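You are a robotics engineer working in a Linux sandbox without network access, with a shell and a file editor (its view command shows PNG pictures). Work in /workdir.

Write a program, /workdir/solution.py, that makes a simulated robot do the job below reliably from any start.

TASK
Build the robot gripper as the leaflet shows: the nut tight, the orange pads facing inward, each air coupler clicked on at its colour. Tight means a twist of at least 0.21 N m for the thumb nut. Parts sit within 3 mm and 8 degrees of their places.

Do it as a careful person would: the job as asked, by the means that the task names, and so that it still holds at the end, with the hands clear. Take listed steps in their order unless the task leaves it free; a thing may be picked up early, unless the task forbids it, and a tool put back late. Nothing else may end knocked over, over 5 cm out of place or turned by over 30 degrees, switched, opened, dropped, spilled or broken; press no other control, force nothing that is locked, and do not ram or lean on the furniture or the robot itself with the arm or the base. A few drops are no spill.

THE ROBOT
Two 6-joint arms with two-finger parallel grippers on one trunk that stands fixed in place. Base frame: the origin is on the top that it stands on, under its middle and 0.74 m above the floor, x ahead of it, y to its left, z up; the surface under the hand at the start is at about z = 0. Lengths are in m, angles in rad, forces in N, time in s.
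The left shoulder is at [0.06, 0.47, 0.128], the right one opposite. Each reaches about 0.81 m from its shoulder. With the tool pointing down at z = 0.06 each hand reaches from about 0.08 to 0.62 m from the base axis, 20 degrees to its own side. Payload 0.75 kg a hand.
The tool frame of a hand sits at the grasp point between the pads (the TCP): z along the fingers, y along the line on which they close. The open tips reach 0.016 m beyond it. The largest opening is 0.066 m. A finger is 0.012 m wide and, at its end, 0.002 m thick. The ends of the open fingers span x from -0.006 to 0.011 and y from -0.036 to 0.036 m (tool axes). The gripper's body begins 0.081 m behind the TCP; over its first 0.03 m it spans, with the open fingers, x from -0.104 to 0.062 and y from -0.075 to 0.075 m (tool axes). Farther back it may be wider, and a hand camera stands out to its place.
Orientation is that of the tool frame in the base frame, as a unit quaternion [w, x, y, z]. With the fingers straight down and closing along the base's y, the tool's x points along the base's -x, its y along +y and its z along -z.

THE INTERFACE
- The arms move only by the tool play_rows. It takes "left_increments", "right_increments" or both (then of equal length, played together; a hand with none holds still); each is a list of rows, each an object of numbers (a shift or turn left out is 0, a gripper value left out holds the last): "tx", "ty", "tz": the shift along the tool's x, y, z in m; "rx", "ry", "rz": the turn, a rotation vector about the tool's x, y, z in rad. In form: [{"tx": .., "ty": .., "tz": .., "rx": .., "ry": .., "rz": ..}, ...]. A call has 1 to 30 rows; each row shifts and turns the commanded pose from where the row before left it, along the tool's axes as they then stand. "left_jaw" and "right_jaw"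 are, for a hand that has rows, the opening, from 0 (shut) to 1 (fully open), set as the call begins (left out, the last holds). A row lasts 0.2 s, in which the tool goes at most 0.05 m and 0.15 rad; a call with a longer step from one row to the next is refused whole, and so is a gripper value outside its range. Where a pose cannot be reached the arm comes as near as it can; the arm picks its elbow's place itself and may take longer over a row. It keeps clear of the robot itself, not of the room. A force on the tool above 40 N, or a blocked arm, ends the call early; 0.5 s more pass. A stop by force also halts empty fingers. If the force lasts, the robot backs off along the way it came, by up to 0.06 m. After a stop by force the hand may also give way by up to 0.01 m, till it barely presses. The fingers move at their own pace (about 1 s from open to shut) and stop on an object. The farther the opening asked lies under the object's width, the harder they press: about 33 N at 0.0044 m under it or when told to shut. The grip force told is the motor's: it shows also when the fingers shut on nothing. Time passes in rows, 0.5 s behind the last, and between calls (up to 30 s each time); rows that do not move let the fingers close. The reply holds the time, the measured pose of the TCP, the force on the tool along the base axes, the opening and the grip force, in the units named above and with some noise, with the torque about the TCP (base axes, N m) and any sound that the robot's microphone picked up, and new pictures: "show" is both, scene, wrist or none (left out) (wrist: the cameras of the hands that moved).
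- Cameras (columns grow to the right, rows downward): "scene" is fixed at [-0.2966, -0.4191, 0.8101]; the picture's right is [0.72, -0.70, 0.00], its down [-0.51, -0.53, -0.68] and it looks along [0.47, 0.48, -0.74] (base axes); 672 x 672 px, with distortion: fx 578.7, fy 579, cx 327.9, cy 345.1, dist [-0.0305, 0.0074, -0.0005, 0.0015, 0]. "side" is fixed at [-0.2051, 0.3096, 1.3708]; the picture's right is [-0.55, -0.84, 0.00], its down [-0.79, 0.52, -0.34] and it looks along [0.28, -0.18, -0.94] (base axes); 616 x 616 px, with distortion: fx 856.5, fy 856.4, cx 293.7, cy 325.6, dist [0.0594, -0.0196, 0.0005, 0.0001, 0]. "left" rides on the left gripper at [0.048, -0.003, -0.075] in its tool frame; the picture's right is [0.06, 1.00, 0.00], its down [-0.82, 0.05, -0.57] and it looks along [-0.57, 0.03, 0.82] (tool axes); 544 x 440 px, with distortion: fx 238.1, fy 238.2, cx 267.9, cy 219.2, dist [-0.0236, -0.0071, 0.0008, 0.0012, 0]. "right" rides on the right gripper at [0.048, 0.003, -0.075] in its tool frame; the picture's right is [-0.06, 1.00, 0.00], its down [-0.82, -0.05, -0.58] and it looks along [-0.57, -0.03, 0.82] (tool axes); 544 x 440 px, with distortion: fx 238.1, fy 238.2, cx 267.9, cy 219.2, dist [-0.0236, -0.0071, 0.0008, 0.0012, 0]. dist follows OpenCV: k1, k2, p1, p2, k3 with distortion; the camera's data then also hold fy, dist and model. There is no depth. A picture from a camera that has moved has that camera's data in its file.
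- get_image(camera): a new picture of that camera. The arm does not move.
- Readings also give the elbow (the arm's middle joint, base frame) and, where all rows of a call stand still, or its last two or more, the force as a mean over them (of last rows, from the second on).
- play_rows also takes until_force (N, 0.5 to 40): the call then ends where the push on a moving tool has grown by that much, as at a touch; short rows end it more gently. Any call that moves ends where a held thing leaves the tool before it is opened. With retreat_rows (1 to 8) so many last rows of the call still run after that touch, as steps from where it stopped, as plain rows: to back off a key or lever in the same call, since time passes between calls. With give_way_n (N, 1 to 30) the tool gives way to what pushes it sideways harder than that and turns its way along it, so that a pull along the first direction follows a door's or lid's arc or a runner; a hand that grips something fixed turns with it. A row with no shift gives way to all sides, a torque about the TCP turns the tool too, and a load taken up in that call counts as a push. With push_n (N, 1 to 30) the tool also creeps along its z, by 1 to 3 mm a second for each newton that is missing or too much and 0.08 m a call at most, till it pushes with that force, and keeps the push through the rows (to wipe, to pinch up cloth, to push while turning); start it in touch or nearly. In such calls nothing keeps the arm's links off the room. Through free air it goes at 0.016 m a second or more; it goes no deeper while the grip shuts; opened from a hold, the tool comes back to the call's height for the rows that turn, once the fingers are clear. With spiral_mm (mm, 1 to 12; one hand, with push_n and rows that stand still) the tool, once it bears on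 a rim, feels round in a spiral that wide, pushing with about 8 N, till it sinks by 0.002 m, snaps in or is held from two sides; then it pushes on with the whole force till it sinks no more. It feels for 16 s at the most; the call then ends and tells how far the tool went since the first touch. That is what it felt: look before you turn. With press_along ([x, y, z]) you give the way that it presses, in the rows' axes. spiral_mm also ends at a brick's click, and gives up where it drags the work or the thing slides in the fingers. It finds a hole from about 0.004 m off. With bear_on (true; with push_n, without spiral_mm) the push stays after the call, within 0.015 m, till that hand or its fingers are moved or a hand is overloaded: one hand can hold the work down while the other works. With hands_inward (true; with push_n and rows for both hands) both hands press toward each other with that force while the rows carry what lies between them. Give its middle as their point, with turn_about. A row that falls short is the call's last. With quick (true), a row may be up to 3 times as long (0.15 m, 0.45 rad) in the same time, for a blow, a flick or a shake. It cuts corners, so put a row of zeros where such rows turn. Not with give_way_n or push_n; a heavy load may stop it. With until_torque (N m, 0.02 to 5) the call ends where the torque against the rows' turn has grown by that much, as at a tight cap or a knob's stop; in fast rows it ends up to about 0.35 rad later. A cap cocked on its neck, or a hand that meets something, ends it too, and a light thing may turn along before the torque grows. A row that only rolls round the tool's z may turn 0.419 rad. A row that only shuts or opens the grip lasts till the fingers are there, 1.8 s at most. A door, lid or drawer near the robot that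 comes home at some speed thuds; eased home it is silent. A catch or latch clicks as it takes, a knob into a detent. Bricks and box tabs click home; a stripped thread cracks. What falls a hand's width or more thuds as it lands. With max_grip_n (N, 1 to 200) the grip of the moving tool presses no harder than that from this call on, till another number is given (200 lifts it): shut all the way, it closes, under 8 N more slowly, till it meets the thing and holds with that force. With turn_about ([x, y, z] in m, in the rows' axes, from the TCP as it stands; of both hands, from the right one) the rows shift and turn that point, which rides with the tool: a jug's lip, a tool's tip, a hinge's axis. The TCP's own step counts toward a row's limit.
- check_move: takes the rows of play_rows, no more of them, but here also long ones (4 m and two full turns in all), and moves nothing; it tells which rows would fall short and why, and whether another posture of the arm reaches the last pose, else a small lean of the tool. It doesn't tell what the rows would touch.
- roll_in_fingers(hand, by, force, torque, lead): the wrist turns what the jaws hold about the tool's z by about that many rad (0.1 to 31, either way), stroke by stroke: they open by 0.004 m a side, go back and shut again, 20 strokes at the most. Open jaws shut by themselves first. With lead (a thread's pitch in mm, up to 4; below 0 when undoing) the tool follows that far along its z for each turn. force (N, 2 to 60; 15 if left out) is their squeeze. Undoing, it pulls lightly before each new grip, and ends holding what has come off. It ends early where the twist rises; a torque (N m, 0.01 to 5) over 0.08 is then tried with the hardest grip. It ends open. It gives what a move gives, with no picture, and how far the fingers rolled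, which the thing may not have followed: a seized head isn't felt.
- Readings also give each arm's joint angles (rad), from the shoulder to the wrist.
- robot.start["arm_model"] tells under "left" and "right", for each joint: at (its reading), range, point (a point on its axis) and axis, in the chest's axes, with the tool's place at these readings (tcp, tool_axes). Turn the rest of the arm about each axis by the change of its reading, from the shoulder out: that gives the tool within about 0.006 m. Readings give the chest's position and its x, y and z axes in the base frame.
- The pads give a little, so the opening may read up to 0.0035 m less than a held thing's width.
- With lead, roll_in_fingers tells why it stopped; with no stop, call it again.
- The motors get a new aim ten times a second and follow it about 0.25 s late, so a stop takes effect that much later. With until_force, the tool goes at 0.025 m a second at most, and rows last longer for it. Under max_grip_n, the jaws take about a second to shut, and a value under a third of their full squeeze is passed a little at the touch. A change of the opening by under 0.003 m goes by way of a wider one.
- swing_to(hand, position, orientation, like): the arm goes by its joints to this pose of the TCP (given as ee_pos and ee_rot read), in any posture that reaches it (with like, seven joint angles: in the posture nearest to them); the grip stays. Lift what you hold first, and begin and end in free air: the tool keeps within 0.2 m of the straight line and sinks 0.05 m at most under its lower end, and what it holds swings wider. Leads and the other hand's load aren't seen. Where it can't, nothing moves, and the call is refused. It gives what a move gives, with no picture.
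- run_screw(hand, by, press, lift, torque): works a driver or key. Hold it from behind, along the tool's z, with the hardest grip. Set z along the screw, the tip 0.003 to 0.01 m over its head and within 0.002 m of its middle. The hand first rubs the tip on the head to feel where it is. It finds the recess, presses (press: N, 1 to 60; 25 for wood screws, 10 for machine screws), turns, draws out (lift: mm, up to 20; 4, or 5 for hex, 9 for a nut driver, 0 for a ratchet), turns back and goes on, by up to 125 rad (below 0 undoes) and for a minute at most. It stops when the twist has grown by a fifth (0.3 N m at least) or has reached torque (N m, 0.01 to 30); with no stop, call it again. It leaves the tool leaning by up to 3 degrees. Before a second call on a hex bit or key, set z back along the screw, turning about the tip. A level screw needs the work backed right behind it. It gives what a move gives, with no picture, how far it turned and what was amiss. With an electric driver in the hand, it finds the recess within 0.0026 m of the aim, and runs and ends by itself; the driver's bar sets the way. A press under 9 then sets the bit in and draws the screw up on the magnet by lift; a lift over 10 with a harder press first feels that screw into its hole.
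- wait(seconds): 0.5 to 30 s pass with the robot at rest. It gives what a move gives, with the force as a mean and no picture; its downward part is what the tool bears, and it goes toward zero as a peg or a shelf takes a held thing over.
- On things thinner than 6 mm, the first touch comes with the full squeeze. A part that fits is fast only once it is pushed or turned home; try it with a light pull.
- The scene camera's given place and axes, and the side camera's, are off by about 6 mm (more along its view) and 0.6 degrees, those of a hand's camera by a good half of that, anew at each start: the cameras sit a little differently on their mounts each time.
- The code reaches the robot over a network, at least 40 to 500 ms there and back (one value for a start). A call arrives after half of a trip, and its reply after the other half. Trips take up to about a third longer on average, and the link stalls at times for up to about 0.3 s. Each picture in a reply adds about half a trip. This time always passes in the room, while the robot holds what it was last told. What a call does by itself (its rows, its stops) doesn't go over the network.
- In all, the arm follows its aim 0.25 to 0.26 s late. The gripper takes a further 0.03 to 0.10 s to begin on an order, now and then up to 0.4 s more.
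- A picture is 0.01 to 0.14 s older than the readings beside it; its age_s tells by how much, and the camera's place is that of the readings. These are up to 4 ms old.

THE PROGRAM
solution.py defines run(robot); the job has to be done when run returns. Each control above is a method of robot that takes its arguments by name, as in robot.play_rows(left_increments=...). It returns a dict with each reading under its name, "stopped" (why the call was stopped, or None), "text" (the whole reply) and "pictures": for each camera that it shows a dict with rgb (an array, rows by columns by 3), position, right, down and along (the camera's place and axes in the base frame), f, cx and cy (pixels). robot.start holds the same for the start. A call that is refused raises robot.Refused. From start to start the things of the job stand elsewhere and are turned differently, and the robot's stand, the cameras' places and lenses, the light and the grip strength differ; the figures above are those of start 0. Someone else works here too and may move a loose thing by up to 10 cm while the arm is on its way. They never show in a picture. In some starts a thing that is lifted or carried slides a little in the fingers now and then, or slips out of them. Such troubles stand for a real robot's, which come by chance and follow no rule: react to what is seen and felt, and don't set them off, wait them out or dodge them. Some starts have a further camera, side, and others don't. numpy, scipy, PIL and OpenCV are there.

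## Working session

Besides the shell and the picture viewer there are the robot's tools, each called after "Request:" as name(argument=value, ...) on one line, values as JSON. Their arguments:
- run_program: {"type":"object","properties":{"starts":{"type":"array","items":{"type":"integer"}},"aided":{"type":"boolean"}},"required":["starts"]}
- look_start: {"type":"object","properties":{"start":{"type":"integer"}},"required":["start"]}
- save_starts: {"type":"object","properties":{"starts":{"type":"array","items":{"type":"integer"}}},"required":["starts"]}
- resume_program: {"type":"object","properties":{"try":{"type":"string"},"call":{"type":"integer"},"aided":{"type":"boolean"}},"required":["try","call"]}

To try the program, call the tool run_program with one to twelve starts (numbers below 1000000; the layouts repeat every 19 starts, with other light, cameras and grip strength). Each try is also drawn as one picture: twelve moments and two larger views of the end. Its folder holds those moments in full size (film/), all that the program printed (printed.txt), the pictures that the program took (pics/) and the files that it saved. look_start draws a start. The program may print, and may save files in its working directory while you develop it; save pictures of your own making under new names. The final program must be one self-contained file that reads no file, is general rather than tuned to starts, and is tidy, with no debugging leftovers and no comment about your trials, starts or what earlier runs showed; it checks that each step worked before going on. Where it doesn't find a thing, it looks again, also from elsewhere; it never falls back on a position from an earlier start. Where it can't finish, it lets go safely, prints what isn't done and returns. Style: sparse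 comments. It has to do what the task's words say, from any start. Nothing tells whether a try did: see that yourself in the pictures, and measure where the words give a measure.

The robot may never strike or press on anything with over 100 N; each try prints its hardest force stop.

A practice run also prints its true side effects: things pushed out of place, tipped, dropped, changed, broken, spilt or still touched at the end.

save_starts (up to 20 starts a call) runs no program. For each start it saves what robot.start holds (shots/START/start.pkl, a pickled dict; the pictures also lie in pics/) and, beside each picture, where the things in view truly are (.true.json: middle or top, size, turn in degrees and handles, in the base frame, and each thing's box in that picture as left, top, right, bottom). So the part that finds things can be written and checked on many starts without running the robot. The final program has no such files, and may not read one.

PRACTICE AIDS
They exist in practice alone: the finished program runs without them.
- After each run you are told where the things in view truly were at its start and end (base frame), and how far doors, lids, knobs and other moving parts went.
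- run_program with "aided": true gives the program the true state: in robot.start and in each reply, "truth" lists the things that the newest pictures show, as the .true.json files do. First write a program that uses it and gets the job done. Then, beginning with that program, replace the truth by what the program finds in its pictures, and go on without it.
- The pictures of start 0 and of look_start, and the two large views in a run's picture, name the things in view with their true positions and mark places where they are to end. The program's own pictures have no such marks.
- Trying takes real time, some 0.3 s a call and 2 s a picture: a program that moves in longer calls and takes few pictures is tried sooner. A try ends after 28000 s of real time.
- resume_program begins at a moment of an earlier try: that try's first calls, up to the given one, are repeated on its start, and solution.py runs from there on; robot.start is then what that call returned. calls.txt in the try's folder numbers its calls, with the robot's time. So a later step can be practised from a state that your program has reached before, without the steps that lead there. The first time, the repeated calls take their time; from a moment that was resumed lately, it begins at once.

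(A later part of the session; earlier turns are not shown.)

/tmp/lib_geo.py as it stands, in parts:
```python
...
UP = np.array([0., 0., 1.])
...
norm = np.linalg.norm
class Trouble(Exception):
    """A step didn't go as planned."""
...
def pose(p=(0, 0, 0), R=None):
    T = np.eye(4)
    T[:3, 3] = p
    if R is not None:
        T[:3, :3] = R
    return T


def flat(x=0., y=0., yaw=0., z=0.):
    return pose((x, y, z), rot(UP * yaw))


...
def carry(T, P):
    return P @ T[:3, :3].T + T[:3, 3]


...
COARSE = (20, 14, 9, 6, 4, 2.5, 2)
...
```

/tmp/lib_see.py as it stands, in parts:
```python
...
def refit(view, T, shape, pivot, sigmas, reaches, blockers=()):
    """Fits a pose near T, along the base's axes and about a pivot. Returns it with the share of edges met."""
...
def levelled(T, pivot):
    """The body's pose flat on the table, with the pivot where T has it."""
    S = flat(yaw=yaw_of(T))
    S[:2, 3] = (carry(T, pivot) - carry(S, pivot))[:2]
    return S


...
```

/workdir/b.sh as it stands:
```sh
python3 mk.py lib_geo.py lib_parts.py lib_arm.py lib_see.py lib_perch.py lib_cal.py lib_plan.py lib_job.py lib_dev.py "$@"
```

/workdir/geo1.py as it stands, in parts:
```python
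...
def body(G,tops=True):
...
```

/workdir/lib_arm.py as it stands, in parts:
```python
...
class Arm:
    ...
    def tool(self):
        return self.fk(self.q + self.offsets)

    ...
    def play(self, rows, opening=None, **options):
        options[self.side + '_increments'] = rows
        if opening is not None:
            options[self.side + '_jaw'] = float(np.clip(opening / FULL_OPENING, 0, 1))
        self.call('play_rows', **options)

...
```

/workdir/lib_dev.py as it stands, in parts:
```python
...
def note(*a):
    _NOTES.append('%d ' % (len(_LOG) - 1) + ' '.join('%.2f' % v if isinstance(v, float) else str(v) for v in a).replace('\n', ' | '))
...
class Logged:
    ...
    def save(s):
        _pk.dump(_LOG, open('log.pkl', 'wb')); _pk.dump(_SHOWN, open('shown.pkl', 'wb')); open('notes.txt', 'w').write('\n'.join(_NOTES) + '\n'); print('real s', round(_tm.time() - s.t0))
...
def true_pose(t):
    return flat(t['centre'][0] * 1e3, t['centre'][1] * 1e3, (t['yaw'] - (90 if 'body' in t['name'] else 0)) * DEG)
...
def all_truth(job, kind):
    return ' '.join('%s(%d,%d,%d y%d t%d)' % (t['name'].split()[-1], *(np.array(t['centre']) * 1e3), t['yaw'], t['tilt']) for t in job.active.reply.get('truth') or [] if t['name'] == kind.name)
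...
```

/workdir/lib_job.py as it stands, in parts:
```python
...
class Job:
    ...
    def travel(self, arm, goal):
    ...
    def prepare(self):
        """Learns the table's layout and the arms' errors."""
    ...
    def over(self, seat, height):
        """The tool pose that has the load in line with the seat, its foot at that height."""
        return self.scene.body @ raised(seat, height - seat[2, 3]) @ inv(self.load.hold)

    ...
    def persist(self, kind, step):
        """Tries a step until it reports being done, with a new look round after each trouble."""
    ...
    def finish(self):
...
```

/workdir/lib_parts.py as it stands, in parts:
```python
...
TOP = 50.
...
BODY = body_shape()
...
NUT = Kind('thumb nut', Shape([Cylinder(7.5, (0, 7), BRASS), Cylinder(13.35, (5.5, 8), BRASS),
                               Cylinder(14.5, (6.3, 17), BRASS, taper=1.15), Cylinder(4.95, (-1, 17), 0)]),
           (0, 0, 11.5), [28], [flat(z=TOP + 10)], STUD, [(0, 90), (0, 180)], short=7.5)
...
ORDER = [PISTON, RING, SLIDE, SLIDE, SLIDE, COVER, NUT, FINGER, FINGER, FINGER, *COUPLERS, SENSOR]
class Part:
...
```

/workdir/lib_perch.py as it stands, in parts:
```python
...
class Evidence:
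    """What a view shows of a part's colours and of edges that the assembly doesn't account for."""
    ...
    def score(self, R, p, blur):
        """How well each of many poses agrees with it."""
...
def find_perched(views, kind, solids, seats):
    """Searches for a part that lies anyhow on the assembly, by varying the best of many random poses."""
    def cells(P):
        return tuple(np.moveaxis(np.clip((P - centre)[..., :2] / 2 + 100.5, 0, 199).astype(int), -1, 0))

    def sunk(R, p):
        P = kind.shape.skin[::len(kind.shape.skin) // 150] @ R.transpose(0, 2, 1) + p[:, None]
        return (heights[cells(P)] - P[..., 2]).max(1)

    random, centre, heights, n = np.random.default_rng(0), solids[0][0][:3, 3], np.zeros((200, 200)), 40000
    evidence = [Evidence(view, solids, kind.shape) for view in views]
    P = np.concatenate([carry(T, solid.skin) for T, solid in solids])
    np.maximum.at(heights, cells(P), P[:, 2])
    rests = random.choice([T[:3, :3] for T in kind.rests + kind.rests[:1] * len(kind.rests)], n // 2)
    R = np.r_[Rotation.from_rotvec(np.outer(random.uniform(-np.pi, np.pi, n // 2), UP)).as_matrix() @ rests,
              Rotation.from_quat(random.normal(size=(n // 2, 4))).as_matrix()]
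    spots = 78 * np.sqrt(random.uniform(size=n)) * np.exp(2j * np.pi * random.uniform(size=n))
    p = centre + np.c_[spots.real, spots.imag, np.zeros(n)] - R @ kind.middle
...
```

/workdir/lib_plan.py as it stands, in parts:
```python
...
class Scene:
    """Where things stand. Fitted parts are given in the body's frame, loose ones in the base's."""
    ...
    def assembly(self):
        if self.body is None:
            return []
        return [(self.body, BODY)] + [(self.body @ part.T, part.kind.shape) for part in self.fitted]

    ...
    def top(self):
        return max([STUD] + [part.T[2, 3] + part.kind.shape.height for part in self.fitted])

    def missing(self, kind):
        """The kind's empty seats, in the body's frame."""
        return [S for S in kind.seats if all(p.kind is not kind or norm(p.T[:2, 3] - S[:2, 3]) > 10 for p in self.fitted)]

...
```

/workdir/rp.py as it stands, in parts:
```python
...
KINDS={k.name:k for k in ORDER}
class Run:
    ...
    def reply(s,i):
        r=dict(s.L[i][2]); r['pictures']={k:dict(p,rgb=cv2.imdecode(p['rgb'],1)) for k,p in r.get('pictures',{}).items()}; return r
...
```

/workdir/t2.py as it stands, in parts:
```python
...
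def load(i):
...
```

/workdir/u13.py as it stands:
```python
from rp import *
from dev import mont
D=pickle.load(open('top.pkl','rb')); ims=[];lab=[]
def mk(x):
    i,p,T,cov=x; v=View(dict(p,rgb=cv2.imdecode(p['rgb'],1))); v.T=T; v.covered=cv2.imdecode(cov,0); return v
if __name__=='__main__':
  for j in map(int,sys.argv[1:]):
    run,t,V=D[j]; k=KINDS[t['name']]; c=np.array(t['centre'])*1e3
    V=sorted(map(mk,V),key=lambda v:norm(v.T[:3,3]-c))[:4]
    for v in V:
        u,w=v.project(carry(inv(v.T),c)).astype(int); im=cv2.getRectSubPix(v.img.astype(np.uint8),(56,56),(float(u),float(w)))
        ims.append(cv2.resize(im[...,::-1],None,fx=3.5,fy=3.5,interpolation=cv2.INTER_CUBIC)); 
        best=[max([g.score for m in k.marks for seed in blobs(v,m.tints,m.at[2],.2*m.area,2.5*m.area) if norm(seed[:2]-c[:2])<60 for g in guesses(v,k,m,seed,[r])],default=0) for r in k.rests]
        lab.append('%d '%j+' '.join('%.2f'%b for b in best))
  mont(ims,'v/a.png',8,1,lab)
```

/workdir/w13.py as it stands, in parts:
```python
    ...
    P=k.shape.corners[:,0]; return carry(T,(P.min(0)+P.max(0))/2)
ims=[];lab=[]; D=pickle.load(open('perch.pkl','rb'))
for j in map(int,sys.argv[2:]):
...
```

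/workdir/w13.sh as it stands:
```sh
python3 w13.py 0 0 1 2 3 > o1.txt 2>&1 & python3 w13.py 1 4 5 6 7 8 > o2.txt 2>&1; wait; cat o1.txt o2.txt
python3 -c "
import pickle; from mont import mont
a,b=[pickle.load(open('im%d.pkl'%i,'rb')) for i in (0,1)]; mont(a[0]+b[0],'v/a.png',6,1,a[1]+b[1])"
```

```bash
cd /workdir; sed -i 's/np.zeros((200, 200)), 40000/np.zeros((200, 200)), 32000/' lib_perch.py; cat > x_drop.py <<'E'
class DropJob(Job):
    drops, left = (), 0
    def insert(self, seat):
        index = len(self.scene.fitted)
        if index not in self.drops: return Job.insert(self, seat)
        self.drops.remove(index)
        rng, arm, kind = self.rng, self.active, self.load.kind
        T = self.over(seat, self.scene.top() + rng.uniform(14, 40))
        d = (arm.tool - T)[:3, 3] * [1, 1, 0]; d /= norm(d)
        self.travel(arm, pose(d * rng.choice([rng.uniform(0, 5), rng.uniform(0, 40), rng.uniform(0, 40)])) @ T)
        s = arm.tool[:3, :3].T @ d * -rng.uniform(0, 6) / 1e3; w = rng.normal(0, .05, 2)
        arm.play([dict(tx=s[0], ty=s[1], tz=s[2], rx=w[0], ry=w[1])] * 2 + [{}], self.load.width + 8)
        arm.synced = False
        arm.play([{}] * 5, show='scene')
        note('DROP', kind.name, arm.tool[:3, 3], self.scene.body[:2, 3], arm.reply.get('heard'), all_truth(self, kind))
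        self.load = None
        raise Trouble('dropped')
def run(robot):
    robot = Logged(robot)
    try:
        job = DropJob(robot); rng = job.rng = np.random.default_rng(int(abs(sum(robot.start['left_joint angles'])) * 1e4) + int(robot.start['pictures']['left']['rgb'].sum()))
        job.drops = list(rng.permutation(13)[:4]); last = max(job.drops); note('DROPS', job.drops)
        try:
            job.prepare()
            for i, kind in enumerate(ORDER[:last + 1]):
                job.persist(kind, job.fit_one)
                if kind is NUT: job.persist(kind, job.tighten)
            note('ALL RECOVERED')
        except Trouble as t: note('GAVE UP', t); print('gave up', t)
        job.finish()
    except Exception:
        note(_tb.format_exc()); print(_tb.format_exc()[-600:])
    robot.save()
E
sh b.sh; sh w13.sh; (python3 w3.py 1 25 > o1.txt 2>&1 & python3 w3.py 2 25 > o2.txt 2>&1; wait); cat o1.txt o2.txt | cut -c1-220; sh b.sh x_drop.py
```

```text
0 jaw slide 8 body 0.77 score 0.76 err [ 4.6  0.8 -1.2] tilt 2/0 yaw -140/-142 19s
1 gripper finger 8 body 0.70 score 1.28 err [-0.9 -0.6 -0.7] tilt 96/97 yaw -80/-89 17s
2 gripper finger 6 body 0.80 score 1.11 err [ 0.1 -1.   0.1] tilt 51/52 yaw 13/14 17s
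3 gripper finger 4 body 0.74 score 1.25 err [ 4.4 -1.1  0. ] tilt 83/83 yaw 91/92 17s
4 jaw slide 8 body 0.83 score 0.60 err [-4.4 -2.9 -8.4] tilt 161/0 yaw -79/-81 19s
5 piston 8 body 0.75 score 1.08 err [-0.2  0.2  1.4] tilt 173/180 yaw 177/169 17s
6 bronze ring 8 body 0.80 score 1.25 err [ 1.4  0.7 -0.1] tilt 1/0 yaw 80/-87 16s
7 gripper finger 4 body 0.66 score 0.79 err [ 1.4  0.5 -0.4] tilt 0/0 yaw 150/151 17s
8 gripper finger 2 body 0.70 score 1.23 err [5.2 0.  0.7] tilt 25/16 yaw 112/112 10s
('blue air coupler', 90) {'90e,0,F': 2, '0,F': 2, '90,0,F': 1, 'X(L12 436,-67 d81)': 1}
('bronze ring', 90) {'0,F': 1, '90e,0,F': 1, '90,0,F': 1}
('gripper finger', 82) {'82,0,F': 1}
('gripper finger', 90) {'0,F': 1}
('gripper finger', 105) {'105ec,0,F': 1}
('gripper finger', 180) {'90,90,0,F': 1}
('jaw sensor', 90) {'90,0,F': 1, '90e,0,F': 1}
('jaw sensor', 180) {'90,0,F': 1}
('jaw slide', 145) {'90,0,F': 1}
('piston', 180) {'90e,0,F': 2}
('red air coupler', 90) {'0,F': 1}
('red air coupler', 180) {'90,0,F': 1}
('thumb nut', 90) {'90,0,F': 1}
('thumb nut', 180) {'90,0,F': 2}
('blue air coupler', 180) {'90,0,F': 2, '90e,90,0,F': 1}
('gripper finger', 82) {'0e,F': 1}
('gripper finger', 90) {'90e,0,F': 2}
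('gripper finger', 105) {'105e,0,F': 1}
('gripper finger', 180) {'82e,0,F': 1, '105,0,F': 1}
('jaw sensor', 90) {'90,0,F': 1}
('jaw slide', 90) {'90,90,0,F': 1, '90,0,F': 1}
('jaw slide', 106) {'90,0,F': 2}
('jaw slide', 110) {'90e,0,F': 1}
('jaw slide', 145) {'90c,0,F': 1}
('piston', 90) {'0,F': 1}
('piston', 122) {'90,0,F': 1}
('red air coupler', 90) {'0,F': 1, '90ec,0,F': 1}
('red air coupler', 180) {'90,0,F': 2}
('thumb nut', 90) {'90,0,F': 1}
('thumb nut', 180) {'90,0,F': 2}
```

```bash
cd /workdir; sh b.sh; cat > w14.py <<'E'
from rp import *
from u13 import mk
D=pickle.load(open('perch.pkl','rb'))
run,name,fitted,body,t,V=D[4]; k=KINDS[name]; V=list(map(mk,V))
sc=Scene([]); sc.body=body; sc.fitted=[Part(KINDS[a],T) for a,T in fitted]
T,share=refit(V[0],body,BODY,carry(body,UP*TOP),(15,15,1,.003,.003,.1),COARSE,sc.assembly()[1:]); sc.body=levelled(T,UP*TOP)
print(t)
for VV in (V[:4],V):
  ev=[Evidence(v,sc.assembly(),k.shape) for v in VV]
  T=true_pose(t); T[2,3]=50
  g=np.mgrid[-6:6.1:.5,-6:6.1:.5,-1:1.1:1].reshape(3,-1).T
  for yaw in (0,np.pi):
    R=np.repeat((T@flat(yaw=yaw))[None,:3,:3],len(g),0); p=T[:3,3]+g
    for blur in (1,4):
      s=np.mean([e.score(R,p,blur) for e in ev],0); print(len(VV),yaw,blur,s.max(),g[s.argmax()])
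p=find_perched(V,k,sc.assembly(),[sc.body@S for S in sc.missing(k)]); print(p.score,p.T[2])
E
python3 w14.py
```

```text
{'name': 'jaw slide', 'centre': [0.201, 0.102, 0.063], 'size': [0.036, 0.02, 0.026], 'yaw': -81.0, 'tilt': 0, 'foot_top_z': [0.05, 0.076]}
4 0 1 0.48895851171641014 [-4.  0. -1.]
4 0 4 0.4358382082052334 [-4.   0.5 -1. ]
4 3.141592653589793 1 0.35202343348075116 [-3.5  0.   0. ]
4 3.141592653589793 4 0.3661975582434801 [-4.5 -1.  -1. ]
8 0 1 0.7164984278018156 [-4.   0.5 -1. ]
8 0 4 0.6261780593199906 [-4.   0.5 -1. ]
8 3.141592653589793 1 0.48952523309201224 [-3.5  0.   0. ]
8 3.141592653589793 4 0.5175135430552903 [-4. -2. -1.]
0.7327575711022509 [-0.05 -0.01  1.   48.96]
```

```bash
cd /workdir; sh b.sh x_drop.py
```

```text
(no output)
```

Request:
run_program(starts=[0,3,5,8,10,12,14,17], aided=true)

```text
start 0: the program ran to its end; ended at 2059 s after 1055 calls; force stops 0; side effects: none; picture: runs/016_start0/film.png
truly, at the start (base frame, m): gripper body middle [0.146, -0.003, 0.038], turned 127.0 degrees; piston middle [0.471, 0.27, 0.014], turned 48.0 degrees; bronze ring middle [0.292, 0.404, 0.007], turned 103.0 degrees; jaw slide middle [0.297, -0.081, 0.013], turned 131.0 degrees; gripper finger middle [0.38, 0.114, 0.026], turned -41.0 degrees; jaw slide middle [0.272, 0.259, 0.013], turned 38.0 degrees; gripper finger middle [0.296, -0.276, 0.026], turned -144.0 degrees; jaw slide middle [0.366, -0.067, 0.013], turned 179.0 degrees; gripper finger middle [0.209, -0.245, 0.026], turned -82.0 degrees; round cover middle [0.059, 0.137, 0.005], turned 64.0 degrees; jaw sensor middle [0.324, -0.231, 0.021], turned -15.0 degrees; thumb nut middle [0.339, -0.016, 0.009], turned 171.0 degrees; blue air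 coupler middle [0.286, -0.234, 0.014], turned 113.0 degrees; red air coupler middle [0.388, -0.281, 0.014], turned -67.0 degrees; gripper leaflet middle [0.557, -0.035, 0.133], turned -100.0 degrees; parts bin middle [0.585, -0.52, 0.063], turned -90.0 degrees
truly, at the end (base frame, m): gripper body middle [0.146, -0.003, 0.038], turned 127.0 degrees; piston middle [0.146, -0.003, 0.036], turned 15.0 degrees; bronze ring middle [0.146, -0.003, 0.043], turned -120.0 degrees; jaw slide middle [0.142, 0.033, 0.051], turned 97.0 degrees; gripper finger middle [0.114, -0.028, 0.076], turned -143.0 degrees; jaw slide middle [0.179, -0.017, 0.051], turned -23.0 degrees; gripper finger middle [0.296, -0.276, 0.026], turned -144.0 degrees; jaw slide middle [0.118, -0.024, 0.051], turned -143.0 degrees; gripper finger middle [0.141, 0.038, 0.076], turned 98.0 degrees; round cover middle [0.146, -0.003, 0.055], turned 38.0 degrees; jaw sensor middle [0.324, -0.231, 0.021], turned -15.0 degrees; thumb nut middle [0.146, -0.003, 0.068], turned 9.0 degrees; blue air coupler middle [0.286, -0.234, 0.014], turned 113.0 degrees; red air coupler middle [0.388, -0.281, 0.014], turned -67.0 degrees; parts bin middle [0.585, -0.52, 0.063], turned -90.0 degrees; carton of clamps middle [0.54, 0.68, 0.055], turned -90.0 degrees
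gave up it is no longer there
real s 3997

start 3: the program ran to its end; ended at 1133 s after 565 calls; force stops 0; side effects: none; picture: runs/016_start3/film.png
truly, at the start (base frame, m): gripper body middle [0.174, -0.047, 0.038], turned 3.0 degrees; piston middle [0.106, 0.321, 0.014], turned 11.0 degrees; bronze ring middle [0.145, 0.095, 0.007], turned -135.0 degrees; jaw slide middle [0.305, 0.256, 0.013], turned -22.0 degrees; gripper finger middle [0.359, -0.171, 0.026], turned 75.0 degrees; jaw slide middle [0.413, 0.178, 0.013], turned -69.0 degrees; gripper finger middle [0.348, -0.251, 0.026], turned 107.0 degrees; jaw slide middle [0.37, -0.027, 0.013], turned 23.0 degrees; gripper finger middle [0.435, 0.075, 0.026], turned 44.0 degrees; round cover middle [0.273, 0.08, 0.005], turned 141.0 degrees; jaw sensor middle [0.427, -0.193, 0.021], turned -17.0 degrees; thumb nut middle [0.322, -0.091, 0.009], turned -144.0 degrees; blue air coupler middle [0.258, -0.147, 0.014], turned 131.0 degrees; red air coupler middle [0.37, -0.292, 0.014], turned 113.0 degrees; gripper leaflet middle [0.609, 0.027, 0.133], turned -99.0 degrees; parts bin middle [0.635, -0.47, 0.063], turned -90.0 degrees
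truly, at the end (base frame, m): gripper body middle [0.174, -0.047, 0.038], turned 3.0 degrees; piston middle [0.174, -0.048, 0.036], turned 125.0 degrees; bronze ring middle [0.174, -0.047, 0.043], turned -155.0 degrees; jaw slide middle [0.035, -0.056, 0.01], turned 156.0 degrees; gripper finger middle [0.359, -0.171, 0.026], turned 75.0 degrees; jaw slide middle [0.172, -0.011, 0.051], turned 93.0 degrees; gripper finger middle [0.348, -0.251, 0.026], turned 107.0 degrees; jaw slide middle [0.207, -0.064, 0.051], turned -27.0 degrees; gripper finger middle [0.435, 0.075, 0.026], turned 44.0 degrees; round cover middle [0.273, 0.08, 0.005], turned 141.0 degrees; jaw sensor middle [0.427, -0.193, 0.021], turned -17.0 degrees; thumb nut middle [0.322, -0.091, 0.009], turned -144.0 degrees; blue air coupler middle [0.258, -0.147, 0.014], turned 131.0 degrees; red air coupler middle [0.37, -0.292, 0.014], turned 113.0 degrees; parts bin middle [0.635, -0.47, 0.063], turned -90.0 degrees
gave up no hand can get at it
real s 1984

start 5: the program ran to its end; ended at 1507 s after 760 calls; force stops 0; side effects: none; picture: runs/016_start5/film.png
truly, at the start (base frame, m): gripper body middle [0.203, 0.058, 0.038], turned 97.0 degrees; piston middle [0.37, -0.037, 0.014], turned -172.0 degrees; bronze ring middle [0.425, 0.366, 0.007], turned -145.0 degrees; jaw slide middle [0.189, 0.224, 0.013], turned 20.0 degrees; gripper finger middle [0.226, -0.132, 0.026], turned 178.0 degrees; jaw slide middle [0.301, 0.323, 0.013], turned -153.0 degrees; gripper finger middle [0.295, -0.069, 0.026], turned -141.0 degrees; jaw slide middle [0.362, 0.189, 0.013], turned 120.0 degrees; gripper finger middle [0.077, -0.127, 0.026], turned -117.0 degrees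; round cover middle [0.086, 0.339, 0.005], turned 110.0 degrees; jaw sensor middle [0.169, -0.035, 0.021], turned -34.0 degrees; thumb nut middle [0.253, 0.241, 0.009], turned 94.0 degrees; blue air coupler middle [0.293, -0.245, 0.014], turned -155.0 degrees; red air coupler middle [0.051, -0.206, 0.014], turned 146.0 degrees; gripper leaflet middle [0.57, -0.008, 0.133], turned -99.0 degrees
truly, at the end (base frame, m): gripper body middle [0.203, 0.058, 0.038], turned 97.0 degrees; piston middle [0.203, 0.058, 0.036], turned -103.0 degrees; bronze ring middle [0.202, 0.059, 0.043], turned -137.0 degrees; jaw slide middle [0.166, 0.054, 0.051], turned -174.0 degrees; gripper finger middle [0.227, 0.024, 0.076], turned -53.0 degrees; jaw slide middle [0.217, 0.091, 0.051], turned 67.0 degrees; gripper finger middle [0.219, 0.095, 0.076], turned 67.0 degrees; jaw slide middle [0.224, 0.028, 0.051], turned -53.0 degrees; gripper finger middle [0.162, 0.054, 0.076], turned -174.0 degrees; round cover middle [0.203, 0.058, 0.055], turned 137.0 degrees; jaw sensor middle [0.169, -0.035, 0.021], turned -34.0 degrees; thumb nut middle [0.203, 0.058, 0.068], turned -39.0 degrees; blue air coupler middle [0.184, 0.015, 0.064], turned -124.0 degrees; red air coupler middle [0.175, 0.096, 0.064], turned -126.0 degrees; parts bin middle [0.585, -0.47, 0.063], turned -90.0 degrees
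real s 2336

start 8: the program ran to its end; ended at 843 s after 382 calls; force stops 0; side effects: gr slide0 is still touched; picture: runs/016_start8/film.png
truly, at the start (base frame, m): gripper body middle [0.176, -0.09, 0.038], turned -130.0 degrees; piston middle [0.25, 0.086, 0.014], turned 168.0 degrees; bronze ring middle [0.202, 0.215, 0.007], turned 109.0 degrees; jaw slide middle [0.298, 0.014, 0.013], turned 48.0 degrees; gripper finger middle [0.086, 0.057, 0.026], turned -23.0 degrees; jaw slide middle [0.368, 0.319, 0.013], turned -37.0 degrees; gripper finger middle [0.308, -0.077, 0.026], turned 50.0 degrees; jaw slide middle [0.229, 0.417, 0.013], turned 136.0 degrees; gripper finger middle [0.327, 0.144, 0.026], turned 120.0 degrees; round cover middle [0.339, 0.219, 0.005], turned -120.0 degrees; jaw sensor middle [0.316, -0.123, 0.021], turned 46.0 degrees; thumb nut middle [0.186, 0.146, 0.009], turned 9.0 degrees; blue air coupler middle [0.163, -0.216, 0.014], turned -19.0 degrees; red air coupler middle [0.283, -0.282, 0.014], turned -113.0 degrees; gripper leaflet middle [0.565, 0.002, 0.133], turned -92.0 degrees; parts bin middle [0.585, -0.52, 0.063], turned -90.0 degrees
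truly, at the end (base frame, m): gripper body middle [0.176, -0.09, 0.038], turned -130.0 degrees; piston middle [0.176, -0.09, 0.036], turned -34.0 degrees; bronze ring middle [0.175, -0.091, 0.043], turned -11.0 degrees; jaw slide middle [0.267, 0.421, 0.254], turned 89.0 degrees; gripper finger middle [0.086, 0.057, 0.026], turned -23.0 degrees; jaw slide middle [0.182, -0.054, 0.051], turned 80.0 degrees; gripper finger middle [0.308, -0.077, 0.026], turned 50.0 degrees; jaw slide middle [0.114, -0.175, 0.01], turned -12.0 degrees; gripper finger middle [0.327, 0.144, 0.026], turned 120.0 degrees; round cover middle [0.339, 0.219, 0.005], turned -120.0 degrees; jaw sensor middle [0.316, -0.123, 0.021], turned 46.0 degrees; thumb nut middle [0.186, 0.146, 0.009], turned 9.0 degrees; blue air coupler middle [0.163, -0.216, 0.014], turned -19.0 degrees; red air coupler middle [0.283, -0.282, 0.014], turned -113.0 degrees; parts bin middle [0.585, -0.52, 0.063], turned -90.0 degrees; carton of clamps middle [0.54, 0.68, 0.055], turned -90.0 degrees
gave up no clear way
real s 1634

start 10: the program ran to its end; ended at 1449 s after 766 calls; force stops 0; side effects: none; picture: runs/016_start10/film.png
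truly, at the start (base frame, m): gripper body middle [0.359, -0.003, 0.038], turned 80.0 degrees; piston middle [0.187, -0.057, 0.014], turned -150.0 degrees; bronze ring middle [0.272, 0.274, 0.007], turned 173.0 degrees; jaw slide middle [0.285, 0.147, 0.013], turned -55.0 degrees; gripper finger middle [0.143, -0.337, 0.026], turned -18.0 degrees; jaw slide middle [0.244, 0.004, 0.013], turned -15.0 degrees; gripper finger middle [0.203, -0.201, 0.026], turned 124.0 degrees; jaw slide middle [0.462, 0.364, 0.013], turned -154.0 degrees; gripper finger middle [0.176, 0.014, 0.026], turned -152.0 degrees; round cover middle [0.342, 0.354, 0.005], turned 159.0 degrees; jaw sensor middle [0.292, -0.141, 0.021], turned -29.0 degrees; thumb nut middle [0.427, 0.22, 0.009], turned 165.0 degrees; blue air coupler middle [0.315, -0.223, 0.014], turned 114.0 degrees; red air coupler middle [0.296, -0.266, 0.014], turned -18.0 degrees; gripper leaflet middle [0.595, -0.076, 0.133], turned -104.0 degrees
truly, at the end (base frame, m): gripper body middle [0.358, -0.002, 0.038], turned 73.0 degrees; piston middle [0.358, -0.002, 0.036], turned -38.0 degrees; bronze ring middle [0.357, -0.002, 0.043], turned -146.0 degrees; jaw slide middle [0.323, 0.009, 0.051], turned 163.0 degrees; gripper finger middle [0.143, -0.337, 0.026], turned -18.0 degrees; jaw slide middle [0.366, -0.037, 0.051], turned -77.0 degrees; gripper finger middle [0.367, -0.041, 0.076], turned -77.0 degrees; jaw slide middle [0.384, 0.023, 0.051], turned 42.0 degrees; gripper finger middle [0.176, 0.014, 0.026], turned -152.0 degrees; round cover middle [0.358, -0.002, 0.055], turned -106.0 degrees; jaw sensor middle [0.292, -0.141, 0.021], turned -29.0 degrees; thumb nut middle [0.358, -0.002, 0.068],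 turned -159.0 degrees; blue air coupler middle [0.315, -0.223, 0.014], turned 114.0 degrees; red air coupler middle [0.296, -0.266, 0.014], turned -18.0 degrees; parts bin middle [0.635, -0.47, 0.063], turned -90.0 degrees
real s 2581

start 12: the program ran to its end; ended at 1860 s after 1042 calls; force stops 0; side effects: none; picture: runs/016_start12/film.png
truly, at the start (base frame, m): gripper body middle [0.355, -0.067, 0.038], turned 179.0 degrees; piston middle [0.362, 0.033, 0.014], turned 10.0 degrees; bronze ring middle [0.577, 0.257, 0.007], turned 3.0 degrees; jaw slide middle [0.201, -0.005, 0.013], turned 95.0 degrees; gripper finger middle [0.185, -0.169, 0.026], turned 135.0 degrees; jaw slide middle [0.264, 0.252, 0.013], turned -114.0 degrees; gripper finger middle [0.216, -0.353, 0.026], turned 110.0 degrees; jaw slide middle [0.195, 0.173, 0.013], turned 137.0 degrees; gripper finger middle [0.172, -0.237, 0.026], turned -147.0 degrees; round cover middle [0.409, 0.231, 0.005], turned 54.0 degrees; jaw sensor middle [0.408, -0.352, 0.021], turned 48.0 degrees; thumb nut middle [0.312, 0.148, 0.009], turned 76.0 degrees; blue air coupler middle [0.152, -0.062, 0.014], turned -137.0 degrees; red air coupler middle [0.267, -0.197, 0.014], turned -146.0 degrees; gripper leaflet middle [0.597, -0.163, 0.133], turned -95.0 degrees
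truly, at the end (base frame, m): gripper body middle [0.355, -0.068, 0.038], turned 175.0 degrees; piston middle [0.354, -0.068, 0.036], turned 78.0 degrees; bronze ring middle [0.354, -0.068, 0.043], turned -84.0 degrees; jaw slide middle [0.387, -0.052, 0.051], turned 25.0 degrees; gripper finger middle [0.392, -0.05, 0.076], turned 25.0 degrees; jaw slide middle [0.352, -0.104, 0.051], turned -94.0 degrees; gripper finger middle [0.352, -0.109, 0.076], turned -95.0 degrees; jaw slide middle [0.324, -0.047, 0.051], turned 145.0 degrees; gripper finger middle [0.32, -0.044, 0.076], turned 145.0 degrees; round cover middle [0.354, -0.067, 0.055], turned 47.0 degrees; jaw sensor middle [0.408, -0.352, 0.021], turned 48.0 degrees; thumb nut middle [0.355, -0.068, 0.068], turned 140.0 degrees; blue air coupler middle [0.152, -0.062, 0.014], turned -137.0 degrees; red air coupler middle [0.267, -0.197, 0.014], turned -146.0 degrees; parts bin middle [0.635, -0.52, 0.063], turned -90.0 degrees
real s 3184

start 14: the program ran to its end; ended at 2163 s after 1150 calls; force stops 0; side effects: none; picture: runs/016_start14/film.png
truly, at the start (base frame, m): gripper body middle [0.368, -0.091, 0.038], turned 144.0 degrees; piston middle [0.354, 0.035, 0.014], turned 161.0 degrees; bronze ring middle [0.239, 0.01, 0.007], turned -143.0 degrees; jaw slide middle [0.106, 0.198, 0.013], turned 58.0 degrees; gripper finger middle [0.389, -0.293, 0.026], turned 23.0 degrees; jaw slide middle [0.575, 0.183, 0.013], turned 143.0 degrees; gripper finger middle [0.321, -0.211, 0.026], turned 159.0 degrees; jaw slide middle [0.512, 0.205, 0.013], turned -17.0 degrees; gripper finger middle [0.23, -0.172, 0.026], turned -169.0 degrees; round cover middle [0.297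, 0.108, 0.005], turned -179.0 degrees; jaw sensor middle [0.369, -0.226, 0.021], turned -71.0 degrees; thumb nut middle [0.309, 0.345, 0.009], turned -58.0 degrees; blue air coupler middle [0.334, -0.334, 0.014], turned 44.0 degrees; red air coupler middle [0.219, -0.426, 0.014], turned -12.0 degrees; gripper leaflet middle [0.6, -0.089, 0.133], turned -93.0 degrees
truly, at the end (base frame, m): gripper body middle [0.367, -0.091, 0.038], turned 140.0 degrees; piston middle [0.367, -0.091, 0.036], turned -175.0 degrees; bronze ring middle [0.368, -0.091, 0.043], turned 46.0 degrees; jaw slide middle [0.355, -0.056, 0.051], turned 110.0 degrees; gripper finger middle [0.353, -0.051, 0.076], turned 111.0 degrees; jaw slide middle [0.403, -0.097, 0.051], turned -10.0 degrees; gripper finger middle [0.34, -0.122, 0.076], turned -130.0 degrees; jaw slide middle [0.344, -0.118, 0.051], turned -130.0 degrees; gripper finger middle [0.408, -0.098, 0.076], turned -10.0 degrees; round cover middle [0.368, -0.091, 0.055], turned 134.0 degrees; jaw sensor middle [0.369, -0.226, 0.021], turned -71.0 degrees; thumb nut middle [0.367, -0.091, 0.068], turned 11.0 degrees; blue air coupler middle [0.334, -0.334, 0.014], turned 44.0 degrees; red air coupler middle [0.321, -0.082, 0.064], turned -28.0 degrees; parts bin middle [0.635, -0.52, 0.063], turned -90.0 degrees
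real s 3708

start 17: the program ran to its end; ended at 2510 s after 1311 calls; force stops 0; side effects: none; picture: runs/016_start17/film.png
truly, at the start (base frame, m): gripper body middle [0.222, -0.034, 0.038], turned -125.0 degrees; piston middle [0.259, -0.248, 0.014], turned 93.0 degrees; bronze ring middle [0.353, -0.128, 0.007], turned 52.0 degrees; jaw slide middle [0.221, 0.1, 0.013], turned 103.0 degrees; gripper finger middle [0.466, -0.375, 0.026], turned -173.0 degrees; jaw slide middle [0.416, 0.046, 0.013], turned -8.0 degrees; gripper finger middle [0.282, -0.152, 0.026], turned 82.0 degrees; jaw slide middle [0.438, 0.357, 0.013], turned 108.0 degrees; gripper finger middle [0.413, -0.089, 0.026], turned 5.0 degrees; round cover middle [0.323, 0.253, 0.005], turned 30.0 degrees; jaw sensor middle [0.398, -0.198, 0.021], turned -54.0 degrees; thumb nut middle [0.421, 0.14, 0.009], turned 22.0 degrees; blue air coupler middle [0.308, -0.275, 0.014], turned -151.0 degrees; red air coupler middle [0.405, -0.353, 0.014], turned -8.0 degrees; gripper leaflet middle [0.606, -0.079, 0.133], turned -84.0 degrees; parts bin middle [0.635, -0.52, 0.063], turned -90.0 degrees
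truly, at the end (base frame, m): gripper body middle [0.223, -0.036, 0.038], turned -125.0 degrees; piston middle [0.223, -0.036, 0.036], turned 96.0 degrees; bronze ring middle [0.223, -0.036, 0.043], turned 14.0 degrees; jaw slide middle [0.19, -0.051, 0.051], turned -155.0 degrees; gripper finger middle [0.226, 0.004, 0.076], turned 84.0 degrees; jaw slide middle [0.253, -0.057, 0.051], turned -35.0 degrees; gripper finger middle [0.186, -0.053, 0.076], turned -156.0 degrees; jaw slide middle [0.226, 0.0, 0.051], turned 85.0 degrees; gripper finger middle [0.257, -0.06, 0.076], turned -35.0 degrees; round cover middle [0.222, -0.036, 0.055], turned 74.0 degrees; jaw sensor middle [0.184, -0.009, 0.051], turned 83.0 degrees; thumb nut middle [0.223, -0.036, 0.068], turned -52.0 degrees; blue air coupler middle [0.265, -0.016, 0.064], turned -133.0 degrees; red air coupler middle [0.218, -0.083, 0.064], turned -66.0 degrees; parts bin middle [0.635, -0.52, 0.063], turned -90.0 degrees
real s 4461
```

```bash
cd /workdir; for r in 0 3 5 8; do echo == $r; grep -E ' (DROP|DROPS|PERCHED|TROUBLE|GAVE|ALL REC|DOUBT|route slack)' runs/016_start$r/notes.txt | cut -c1-200; done
```

```text
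== 0
0 DROPS [np.int64(5), np.int64(0), np.int64(8), np.int64(9)]
75 DROP piston [159.24   0.85 133.92] [151.06  -1.51] None piston(195,1,67 y-161 t90)
75 TROUBLE dropped None
124 PERCHED piston 0.64 [201.47  -0.5   67.09] [ 0.98 -0.17  0.02] piston(195,1,67 y-161 t90)
361 DROP round cover [157.67  -5.82 122.04] [151.02  -1.55] None cover(146,-3,55 y38 t0)
361 TROUBLE dropped None
410 PERCHED round cover 2.07 [150.9   -1.19  54.61] [ 0.03 -0.02  1.  ] cover(146,-3,55 y38 t0)
546 DROP gripper finger [112.09 -28.85 191.97] [150.81  -1.45] None finger(114,-28,76 y-143 t0) finger(296,-276,26 y-144 t0) finger(141,38,76 y98 t1)
546 TROUBLE dropped None
589 PERCHED gripper finger 0.73 [55.08 -2.45 25.41] [-0.31 -0.41 -0.86] finger(114,-28,76 y-143 t0) finger(296,-276,26 y-144 t0) finger(141,38,76 y98 t1)
625 TROUBLE it is no longer there None
668 PERCHED gripper finger 0.76 [53.12 -2.72 22.4 ] [-0.75 -0.22  0.62] finger(114,-28,76 y-143 t0) finger(296,-276,26 y-144 t0) finger(141,38,76 y98 t1)
701 TROUBLE no hand can get at it None
743 PERCHED gripper finger 0.77 [52.02 -0.89 19.72] [-0.78 -0.26  0.57] finger(114,-28,76 y-143 t0) finger(296,-276,26 y-144 t0) finger(141,38,76 y98 t1)
776 TROUBLE no hand can get at it None
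818 PERCHED gripper finger 0.77 [53.09 -2.47 22.44] [-0.75 -0.23  0.61] finger(114,-28,76 y-143 t0) finger(296,-276,26 y-144 t0) finger(141,38,76 y98 t1)
851 TROUBLE no hand can get at it None
893 PERCHED gripper finger 0.77 [53.48 -4.15 22.77] [-0.74 -0.24  0.63] finger(114,-28,76 y-143 t0) finger(296,-276,26 y-144 t0) finger(141,38,76 y98 t1)
926 TROUBLE no hand can get at it None
968 PERCHED gripper finger 0.75 [53.86 -6.2  23.8 ] [-0.68 -0.24  0.7 ] finger(114,-28,76 y-143 t0) finger(296,-276,26 y-144 t0) finger(141,38,76 y98 t1)
1004 TROUBLE it is no longer there None
1007 route slack -6.32
1048 PERCHED gripper finger 0.86 [54.95  0.33 22.59] [0.22 0.61 0.76] finger(114,-28,76 y-143 t0) finger(296,-276,26 y-144 t0) finger(141,38,76 y98 t1)
1049 route slack -0.98
1052 TROUBLE it is no longer there None
1052 GAVE UP it is no longer there
== 3
0 DROPS [np.int64(1), np.int64(3), np.int64(7), np.int64(6)]
100 DOUBT 2.61 0.28 False
131 DROP bronze ring [170.09 -25.49 132.31] [174.99 -49.56] None ring(167,-19,57 y-42 t0)
131 TROUBLE dropped None
179 PERCHED bronze ring 0.93 [168.6  -21.09  56.23] [-0.01 -0.03  1.  ] ring(167,-19,57 y-42 t0)
225 DOUBT -0.03 3.95 False
250 DROP jaw slide [142.86 -63.89 131.01] [174.65 -49.73] None slide(35,-56,10 y156 t90) slide(413,178,13 y-69 t0) slide(207,-64,51 y-27 t0)
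250 TROUBLE dropped None
311 TROUBLE no hand can get at it None
347 TROUBLE no hand can get at it None
383 TROUBLE no hand can get at it None
419 TROUBLE no hand can get at it None
455 TROUBLE no hand can get at it None
491 TROUBLE no hand can get at it None
527 TROUBLE no hand can get at it None
563 TROUBLE no hand can get at it None
563 GAVE UP no hand can get at it
== 5
0 DROPS [np.int64(7), np.int64(6), np.int64(11), np.int64(8)]
183 DOUBT 3.45 3.41 False
228 DROP thumb nut [206.83  71.17 120.55] [199.11  57.94] None nut(208,75,69 y-61 t0)
228 TROUBLE dropped None
277 PERCHED thumb nut 1.34 [203.76  75.1   71.85] [-0.02  0.1  -0.99] nut(208,75,69 y-61 t0)
434 DROP gripper finger [218.27  29.67 182.35] [198.54  58.1 ] None finger(361,103,10 y102 t90) finger(295,-69,26 y-141 t0) finger(77,-127,26 y-117 t0)
434 TROUBLE dropped None
511 DROP gripper finger [230.87  16.43 191.35] [198.78  58.09] None finger(361,103,10 y102 t90) finger(214,-65,11 y111 t82) finger(162,54,76 y-174 t0)
511 TROUBLE dropped None
698 DROP blue air coupler [189.57  -9.54 172.21] [198.68  58.39] None coupler(195,-15,14 y129 t0)
698 TROUBLE dropped None
743 route slack -2.46
757 ALL RECOVERED
== 8
0 DROPS [np.int64(8), np.int64(2), np.int64(3), np.int64(4)]
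144 DROP jaw slide [180.41 -47.48 135.32] [175.57 -90.05] None slide(189,-54,54 y88 t86) slide(368,319,13 y-37 t0) slide(229,417,13 y136 t0)
144 TROUBLE dropped None
192 PERCHED jaw slide 0.61 [184.06 -51.67  54.81] [0.43 0.9  0.05] slide(189,-54,54 y88 t86) slide(368,319,13 y-37 t0) slide(229,417,13 y136 t0)
319 DROP jaw slide [ 132.54 -111.61  155.64] [175.55 -90.02] None slide(189,51,10 y90 t90) slide(182,-54,51 y80 t0) slide(114,-175,10 y-12 t90)
319 TROUBLE dropped None
373 TROUBLE out of reach stopped in row 1 (left hand): the arm was blocked; the commanded pose is now the measured one
374 route slack -24.33
374 TROUBLE no clear way None
375 route slack -24.29
375 TROUBLE no clear way None
376 route slack -24.31
376 TROUBLE no clear way None
377 route slack -24.32
377 TROUBLE no clear way None
378 route slack -24.30
378 TROUBLE no clear way None
379 route slack -24.27
379 TROUBLE no clear way None
379 GAVE UP no clear way
380 route slack -24.27
381 route slack -24.27
```

```bash
cd /workdir; for r in 10 12 14 17; do echo == $r; grep -E ' (DROP|DROPS|PERCHED|TROUBLE|GAVE|ALL REC|DOUBT|route slack)' runs/016_start$r/notes.txt | cut -c1-200; done
```

```text
== 10
0 DROPS [np.int64(7), np.int64(0), np.int64(5), np.int64(1)]
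76 DROP piston [327.73 -14.48 141.34] [362.04  -4.63] None piston(323,-11,64 y-38 t0)
76 TROUBLE dropped None
125 PERCHED piston 1.07 [326.21 -12.53  62.6 ] [0.02 0.06 1.  ] piston(323,-11,64 y-38 t0)
164 DOUBT 2.46 -0.56 False
183 TROUBLE it slipped out of the fingers None
230 route slack -2.21
250 DOUBT 1.25 3.41 False
284 DOUBT 0.76 3.60 False
357 DOUBT 0.13 4.36 False
376 DROP round cover [356.33  18.32 128.02] [361.67  -4.87] None cover(351,27,63 y-98 t19)
376 TROUBLE dropped None
425 PERCHED round cover 2.02 [353.88  24.71  61.31] [-0.18 -0.27  0.95] cover(351,27,63 y-98 t19)
611 TROUBLE out of reach None
681 DROP gripper finger [355.67 -59.76 162.82] [361.22  -3.38] None finger(143,-337,26 y-18 t0) finger(345,-60,76 y-78 t0) finger(176,14,26 y-152 t0)
681 TROUBLE dropped None
730 PERCHED gripper finger 0.89 [350.01 -60.93  74.4 ] [-0.01  0.01  1.  ] finger(143,-337,26 y-18 t0) finger(345,-60,76 y-78 t0) finger(176,14,26 y-152 t0)
764 ALL RECOVERED
== 12
0 DROPS [np.int64(9), np.int64(2), np.int64(3), np.int64(5)]
139 TROUBLE the arm was stopped stopped (right hand): the held thing left the tool; the commanded pose is now the measured one
218 DROP jaw slide [390.88 -48.09 152.76] [356.24 -70.68] None slide(189,54,10 y33 t90) slide(383,-39,63 y28 t0) slide(324,-47,51 y149 t0)
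218 TROUBLE dropped None
266 PERCHED jaw slide 0.79 [384.77 -42.01  57.79] [-0.01  0.07  1.  ] slide(189,54,10 y33 t90) slide(383,-39,63 y28 t0) slide(324,-47,51 y149 t0)
331 DOUBT 2.35 5.79 False
352 TROUBLE the arm was stopped stopped (left hand): the held thing left the tool; the commanded pose is now the measured one
444 DROP round cover [354.48 -52.95 130.69] [356.44 -70.51] None cover(355,-41,68 y-58 t32)
444 TROUBLE dropped None
492 PERCHED round cover 1.73 [355.86 -43.87  67.26] [-0.43 -0.3   0.85] cover(355,-41,68 y-58 t32)
523 TROUBLE the arm was stopped stopped (right hand): the held thing left the tool; the commanded pose is now the measured one
771 TROUBLE the arm was stopped stopped (right hand): the held thing left the tool; the commanded pose is now the measured one
880 DROP gripper finger [372.61 -39.56 189.87] [355.27 -71.94] None finger(428,94,10 y-42 t90) finger(352,-109,76 y-95 t0) finger(320,-44,76 y145 t0)
880 TROUBLE dropped None
948 TROUBLE the arm was stopped stopped (left hand): the held thing left the tool; the commanded pose is now the measured one
1040 ALL RECOVERED
== 14
0 DROPS [np.int64(5), np.int64(3), np.int64(8), np.int64(10)]
144 TROUBLE it is no longer there None
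214 DROP jaw slide [385.72 -94.71 137.85] [368.92 -90.73] None slide(353,-57,51 y114 t0) slide(575,183,13 y143 t0) slide(389,-80,61 y-23 t82)
214 TROUBLE dropped None
263 PERCHED jaw slide 0.62 [390.59 -81.34  67.91] [ 0.07 -0.71 -0.7 ] slide(353,-57,51 y114 t0) slide(575,183,13 y143 t0) slide(389,-80,61 y-23 t82)
451 DOUBT -0.17 3.31 False
472 DROP round cover [360.81 -81.11 129.62] [368.07 -90.2 ] None cover(349,-93,70 y72 t37)
472 TROUBLE dropped None
521 PERCHED round cover 1.66 [349.88 -92.72  70.67] [-0.25  0.54  0.81] cover(349,-93,70 y72 t37)
530 TROUBLE the grasp missed None
579 PERCHED round cover 1.64 [349.97 -87.24  70.58] [0.11 0.6  0.79] cover(349,-88,70 y65 t38)
597 TROUBLE the grasp missed None
646 PERCHED round cover 1.56 [351.34 -86.15  71.05] [ 0.03 -0.63  0.78] cover(351,-87,71 y53 t39)
900 DROP gripper finger [ 385.88 -110.33  185.53] [367.24 -90.41] None finger(353,-52,76 y110 t1) finger(321,-211,26 y159 t0) finger(474,-131,11 y1 t82)
900 TROUBLE dropped None
1050 DROP red air coupler [ 307.72 -106.97  157.04] [367.31 -90.36] None coupler(320,-142,8 y-142 t89)
1050 TROUBLE dropped None
1148 ALL RECOVERED
== 17
0 DROPS [np.int64(2), np.int64(1), np.int64(3), np.int64(12)]
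109 DROP bronze ring [241.52 -39.1  119.73] [223.95 -30.87] None ring(246,-49,57 y16 t0)
109 TROUBLE dropped None
158 PERCHED bronze ring 1.21 [248.08 -45.3   56.9 ] [-0.02 -0.03  1.  ] ring(246,-49,57 y16 t0)
197 DROP jaw slide [227.72  16.63 136.93] [224.04 -31.49] None slide(221,100,13 y103 t0) slide(416,46,13 y-8 t0) slide(230,11,63 y84 t0)
197 TROUBLE dropped None
245 PERCHED jaw slide 0.83 [232.28  15.13  63.32] [0.38 0.05 0.92] slide(221,100,13 y103 t0) slide(416,46,13 y-8 t0) slide(230,11,63 y84 t0)
341 TROUBLE it does not go in None
435 DROP jaw slide [222.66  14.62 138.54] [224.6  -31.35] None slide(189,-50,51 y-154 t0) slide(188,-28,60 y-152 t90) slide(230,22,63 y78 t0)
435 TROUBLE dropped None
483 PERCHED jaw slide 1.06 [232.16  29.29  56.22] [ 0.3  -0.2  -0.93] slide(189,-50,51 y-154 t0) slide(188,-28,60 y-152 t90) slide(230,22,63 y78 t0)
493 TROUBLE the grasp missed None
534 TROUBLE it is no longer there None
583 PERCHED jaw slide 0.74 [190.73 -29.99  59.82] [ 0.04  1.   -0.06] slide(189,-50,51 y-154 t0) slide(188,-28,60 y-152 t90) slide(273,80,10 y-126 t90)
620 TROUBLE the arm was stopped None
668 PERCHED jaw slide 0.74 [190.71 -29.7   59.57] [ 0.04  1.   -0.07] slide(189,-50,51 y-154 t0) slide(188,-28,60 y-152 t90) slide(273,80,10 y-126 t90)
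704 TROUBLE it is no longer there None
752 PERCHED jaw slide 0.73 [190.69 -29.83  59.97] [ 0.04  1.   -0.06] slide(189,-50,51 y-154 t0) slide(188,-28,60 y-152 t90) slide(273,80,10 y-126 t90)
836 DOUBT 0.30 4.32 False
1211 DROP jaw sensor [182.97  -3.39 190.82] [224.5  -32.28] None sensor(149,71,6 y-134 t90)
1211 TROUBLE dropped None
1309 ALL RECOVERED
```

```bash
cd /workdir; awk '$1>=355 && $1<=378' runs/016_start8/notes.txt | grep -v SURVEY | cut -c1-220; sed -n '366,378p' runs/016_start8/calls.txt | cut -c1-260; echo; awk '$1>=610 && $1<=622' runs/016_start17/notes.txt | grep -v SURVEY | cut -c1-220; sed -n '617,624p' runs/016_start17/calls.txt | cut -c1-260; echo;  awk '$1>=596 && $1<=612' runs/016_start10/notes.txt | grep -v SURVEY | cut -c1-220; cat sv.py | head -30
```

```text
355 BODY 0.84 [176.58 -89.06  -0.9  140.4 ]
355 STOCK 16 10 sensor(314,-122)1.95 cover(335,221)1.79 blue(162,-215)1.79 red(282,-281)1.78 slide(184,53,t90)1.59 slide(114,-178,t90)1.56 finger(321,144)1.53 finger(85,59)1.52 finger(304,-73)1.50 nut(183,147)1.49
355 PART jaw slide left 5.78 -53.98 [[   0.    0.    1.] |  [ 355. -200.    0.]] 740.20
359 STOCK 1 10 slide(181,52,t90)1.76
360   seen 1.76 [-2.7  -1.32  0.04] 0.58 [-0.29  0.26  0.07  0.    0.02  0.  ]
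368   grip 11.20 [-0.91  0.76 -0.17]
368   held 0.53 px 0.00 [-2.2  0.  -1.3] t90 11.20
369   held 0.56 px 0.13 [-2.7 -0.3 -1.1] t90 11.20
373   held 0.43 px 2.18 [-0.2 -2.9 -1.3] t3 11.20
373   slid? 0.52 [-1.12  0.04  0.01  0.05 -5.01 -0.46]
373 TROUBLE out of reach stopped in row 1 (left hand): the arm was blocked; the commanded pose is now the measured one
374 route slack -24.33
374 TROUBLE no clear way None
375 route slack -24.29
375 TROUBLE no clear way None
376 route slack -24.31
376 TROUBLE no clear way None
377 route slack -24.32
377 TROUBLE no clear way None
378 route slack -24.30
378 TROUBLE no clear way None
366 814.4 s play_rows
367 815.8 s play_rows
368 817.3 s play_rows
369 819.3 s play_rows
370 821.4 s swing_to
371 825.1 s swing_to
372 826.6 s swing_to
373 828.2 s play_rows
374 829.6 s play_rows
375 831.0 s play_rows
376 832.5 s play_rows
377 833.9 s play_rows
378 835.2 s play_rows

616 BODY 0.84 [225.09 -30.39  -0.92 145.15]
616 STOCK 31 9 sensor(402,-192)2.03 cover(325,256)1.89 red(408,-348)1.80 finger(472,-372)1.70 blue(311,-270)1.67 finger(282,-148)1.66 finger(414,-83)1.64 slide(278,78,t90)1.60 nut(423,143)1.60 slide(-75,398)1.18
616 PART jaw slide left 3.95 12.00 False 1239.60
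619 STOCK 1 9 slide(-84,408)1.27
620 TROUBLE the arm was stopped None
617 1271.2 s play_rows
618 1274.2 s swing_to
619 1275.1 s play_rows
620 1276.3 s play_rows
621 1277.5 s play_rows
622 1278.8 s play_rows
623 1281.1 s swing_to
624 1282.0 s play_rows

604  stroke 37.93 0.14 stopped in row 2 (left hand): the torque grew by t 26.20
608  snug [ 0.   -0.05 -0.04  0.02  0.23] 0.05 None
611 TROUBLE out of reach None
"""sv.py run [-f] [-n] idx...: pictures of these calls with the fits drawn"""
import sys,pickle
from dev import *
run=sys.argv[1]; full='-f' in sys.argv; nod='-n' in sys.argv
L=pickle.load(open(f'runs/{run}/log.pkl','rb')); SH=pickle.load(open(f'runs/{run}/shown.pkl','rb')); ims=[]; lab=[]
for a in sys.argv[2:]:
    if a[0]=='-': continue
    i=int(a)
    while not L[i][2].get('pictures'): i-=1
    for cam,p in L[i][2]['pictures'].items():
        k=1 if full else 2
        im=cv2.resize(cv2.imdecode(p['rgb'],1)[...,::-1],None,fx=k,fy=k,interpolation=cv2.INTER_CUBIC); im=(255*(im/255.)**.7).astype(np.uint8)
        for n,(j,uv) in enumerate([s for s in SH if s[0]==i] if not nod else []): dots(im,uv,k,[(0,255,0),(255,0,255),(0,255,255),(255,255,0)][n%4],10)
        ims.append(im if full else im[130:500,330:740]); lab.append(str(i))
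mont(ims,'v/a.png',3 if full else 4,1,lab)
```

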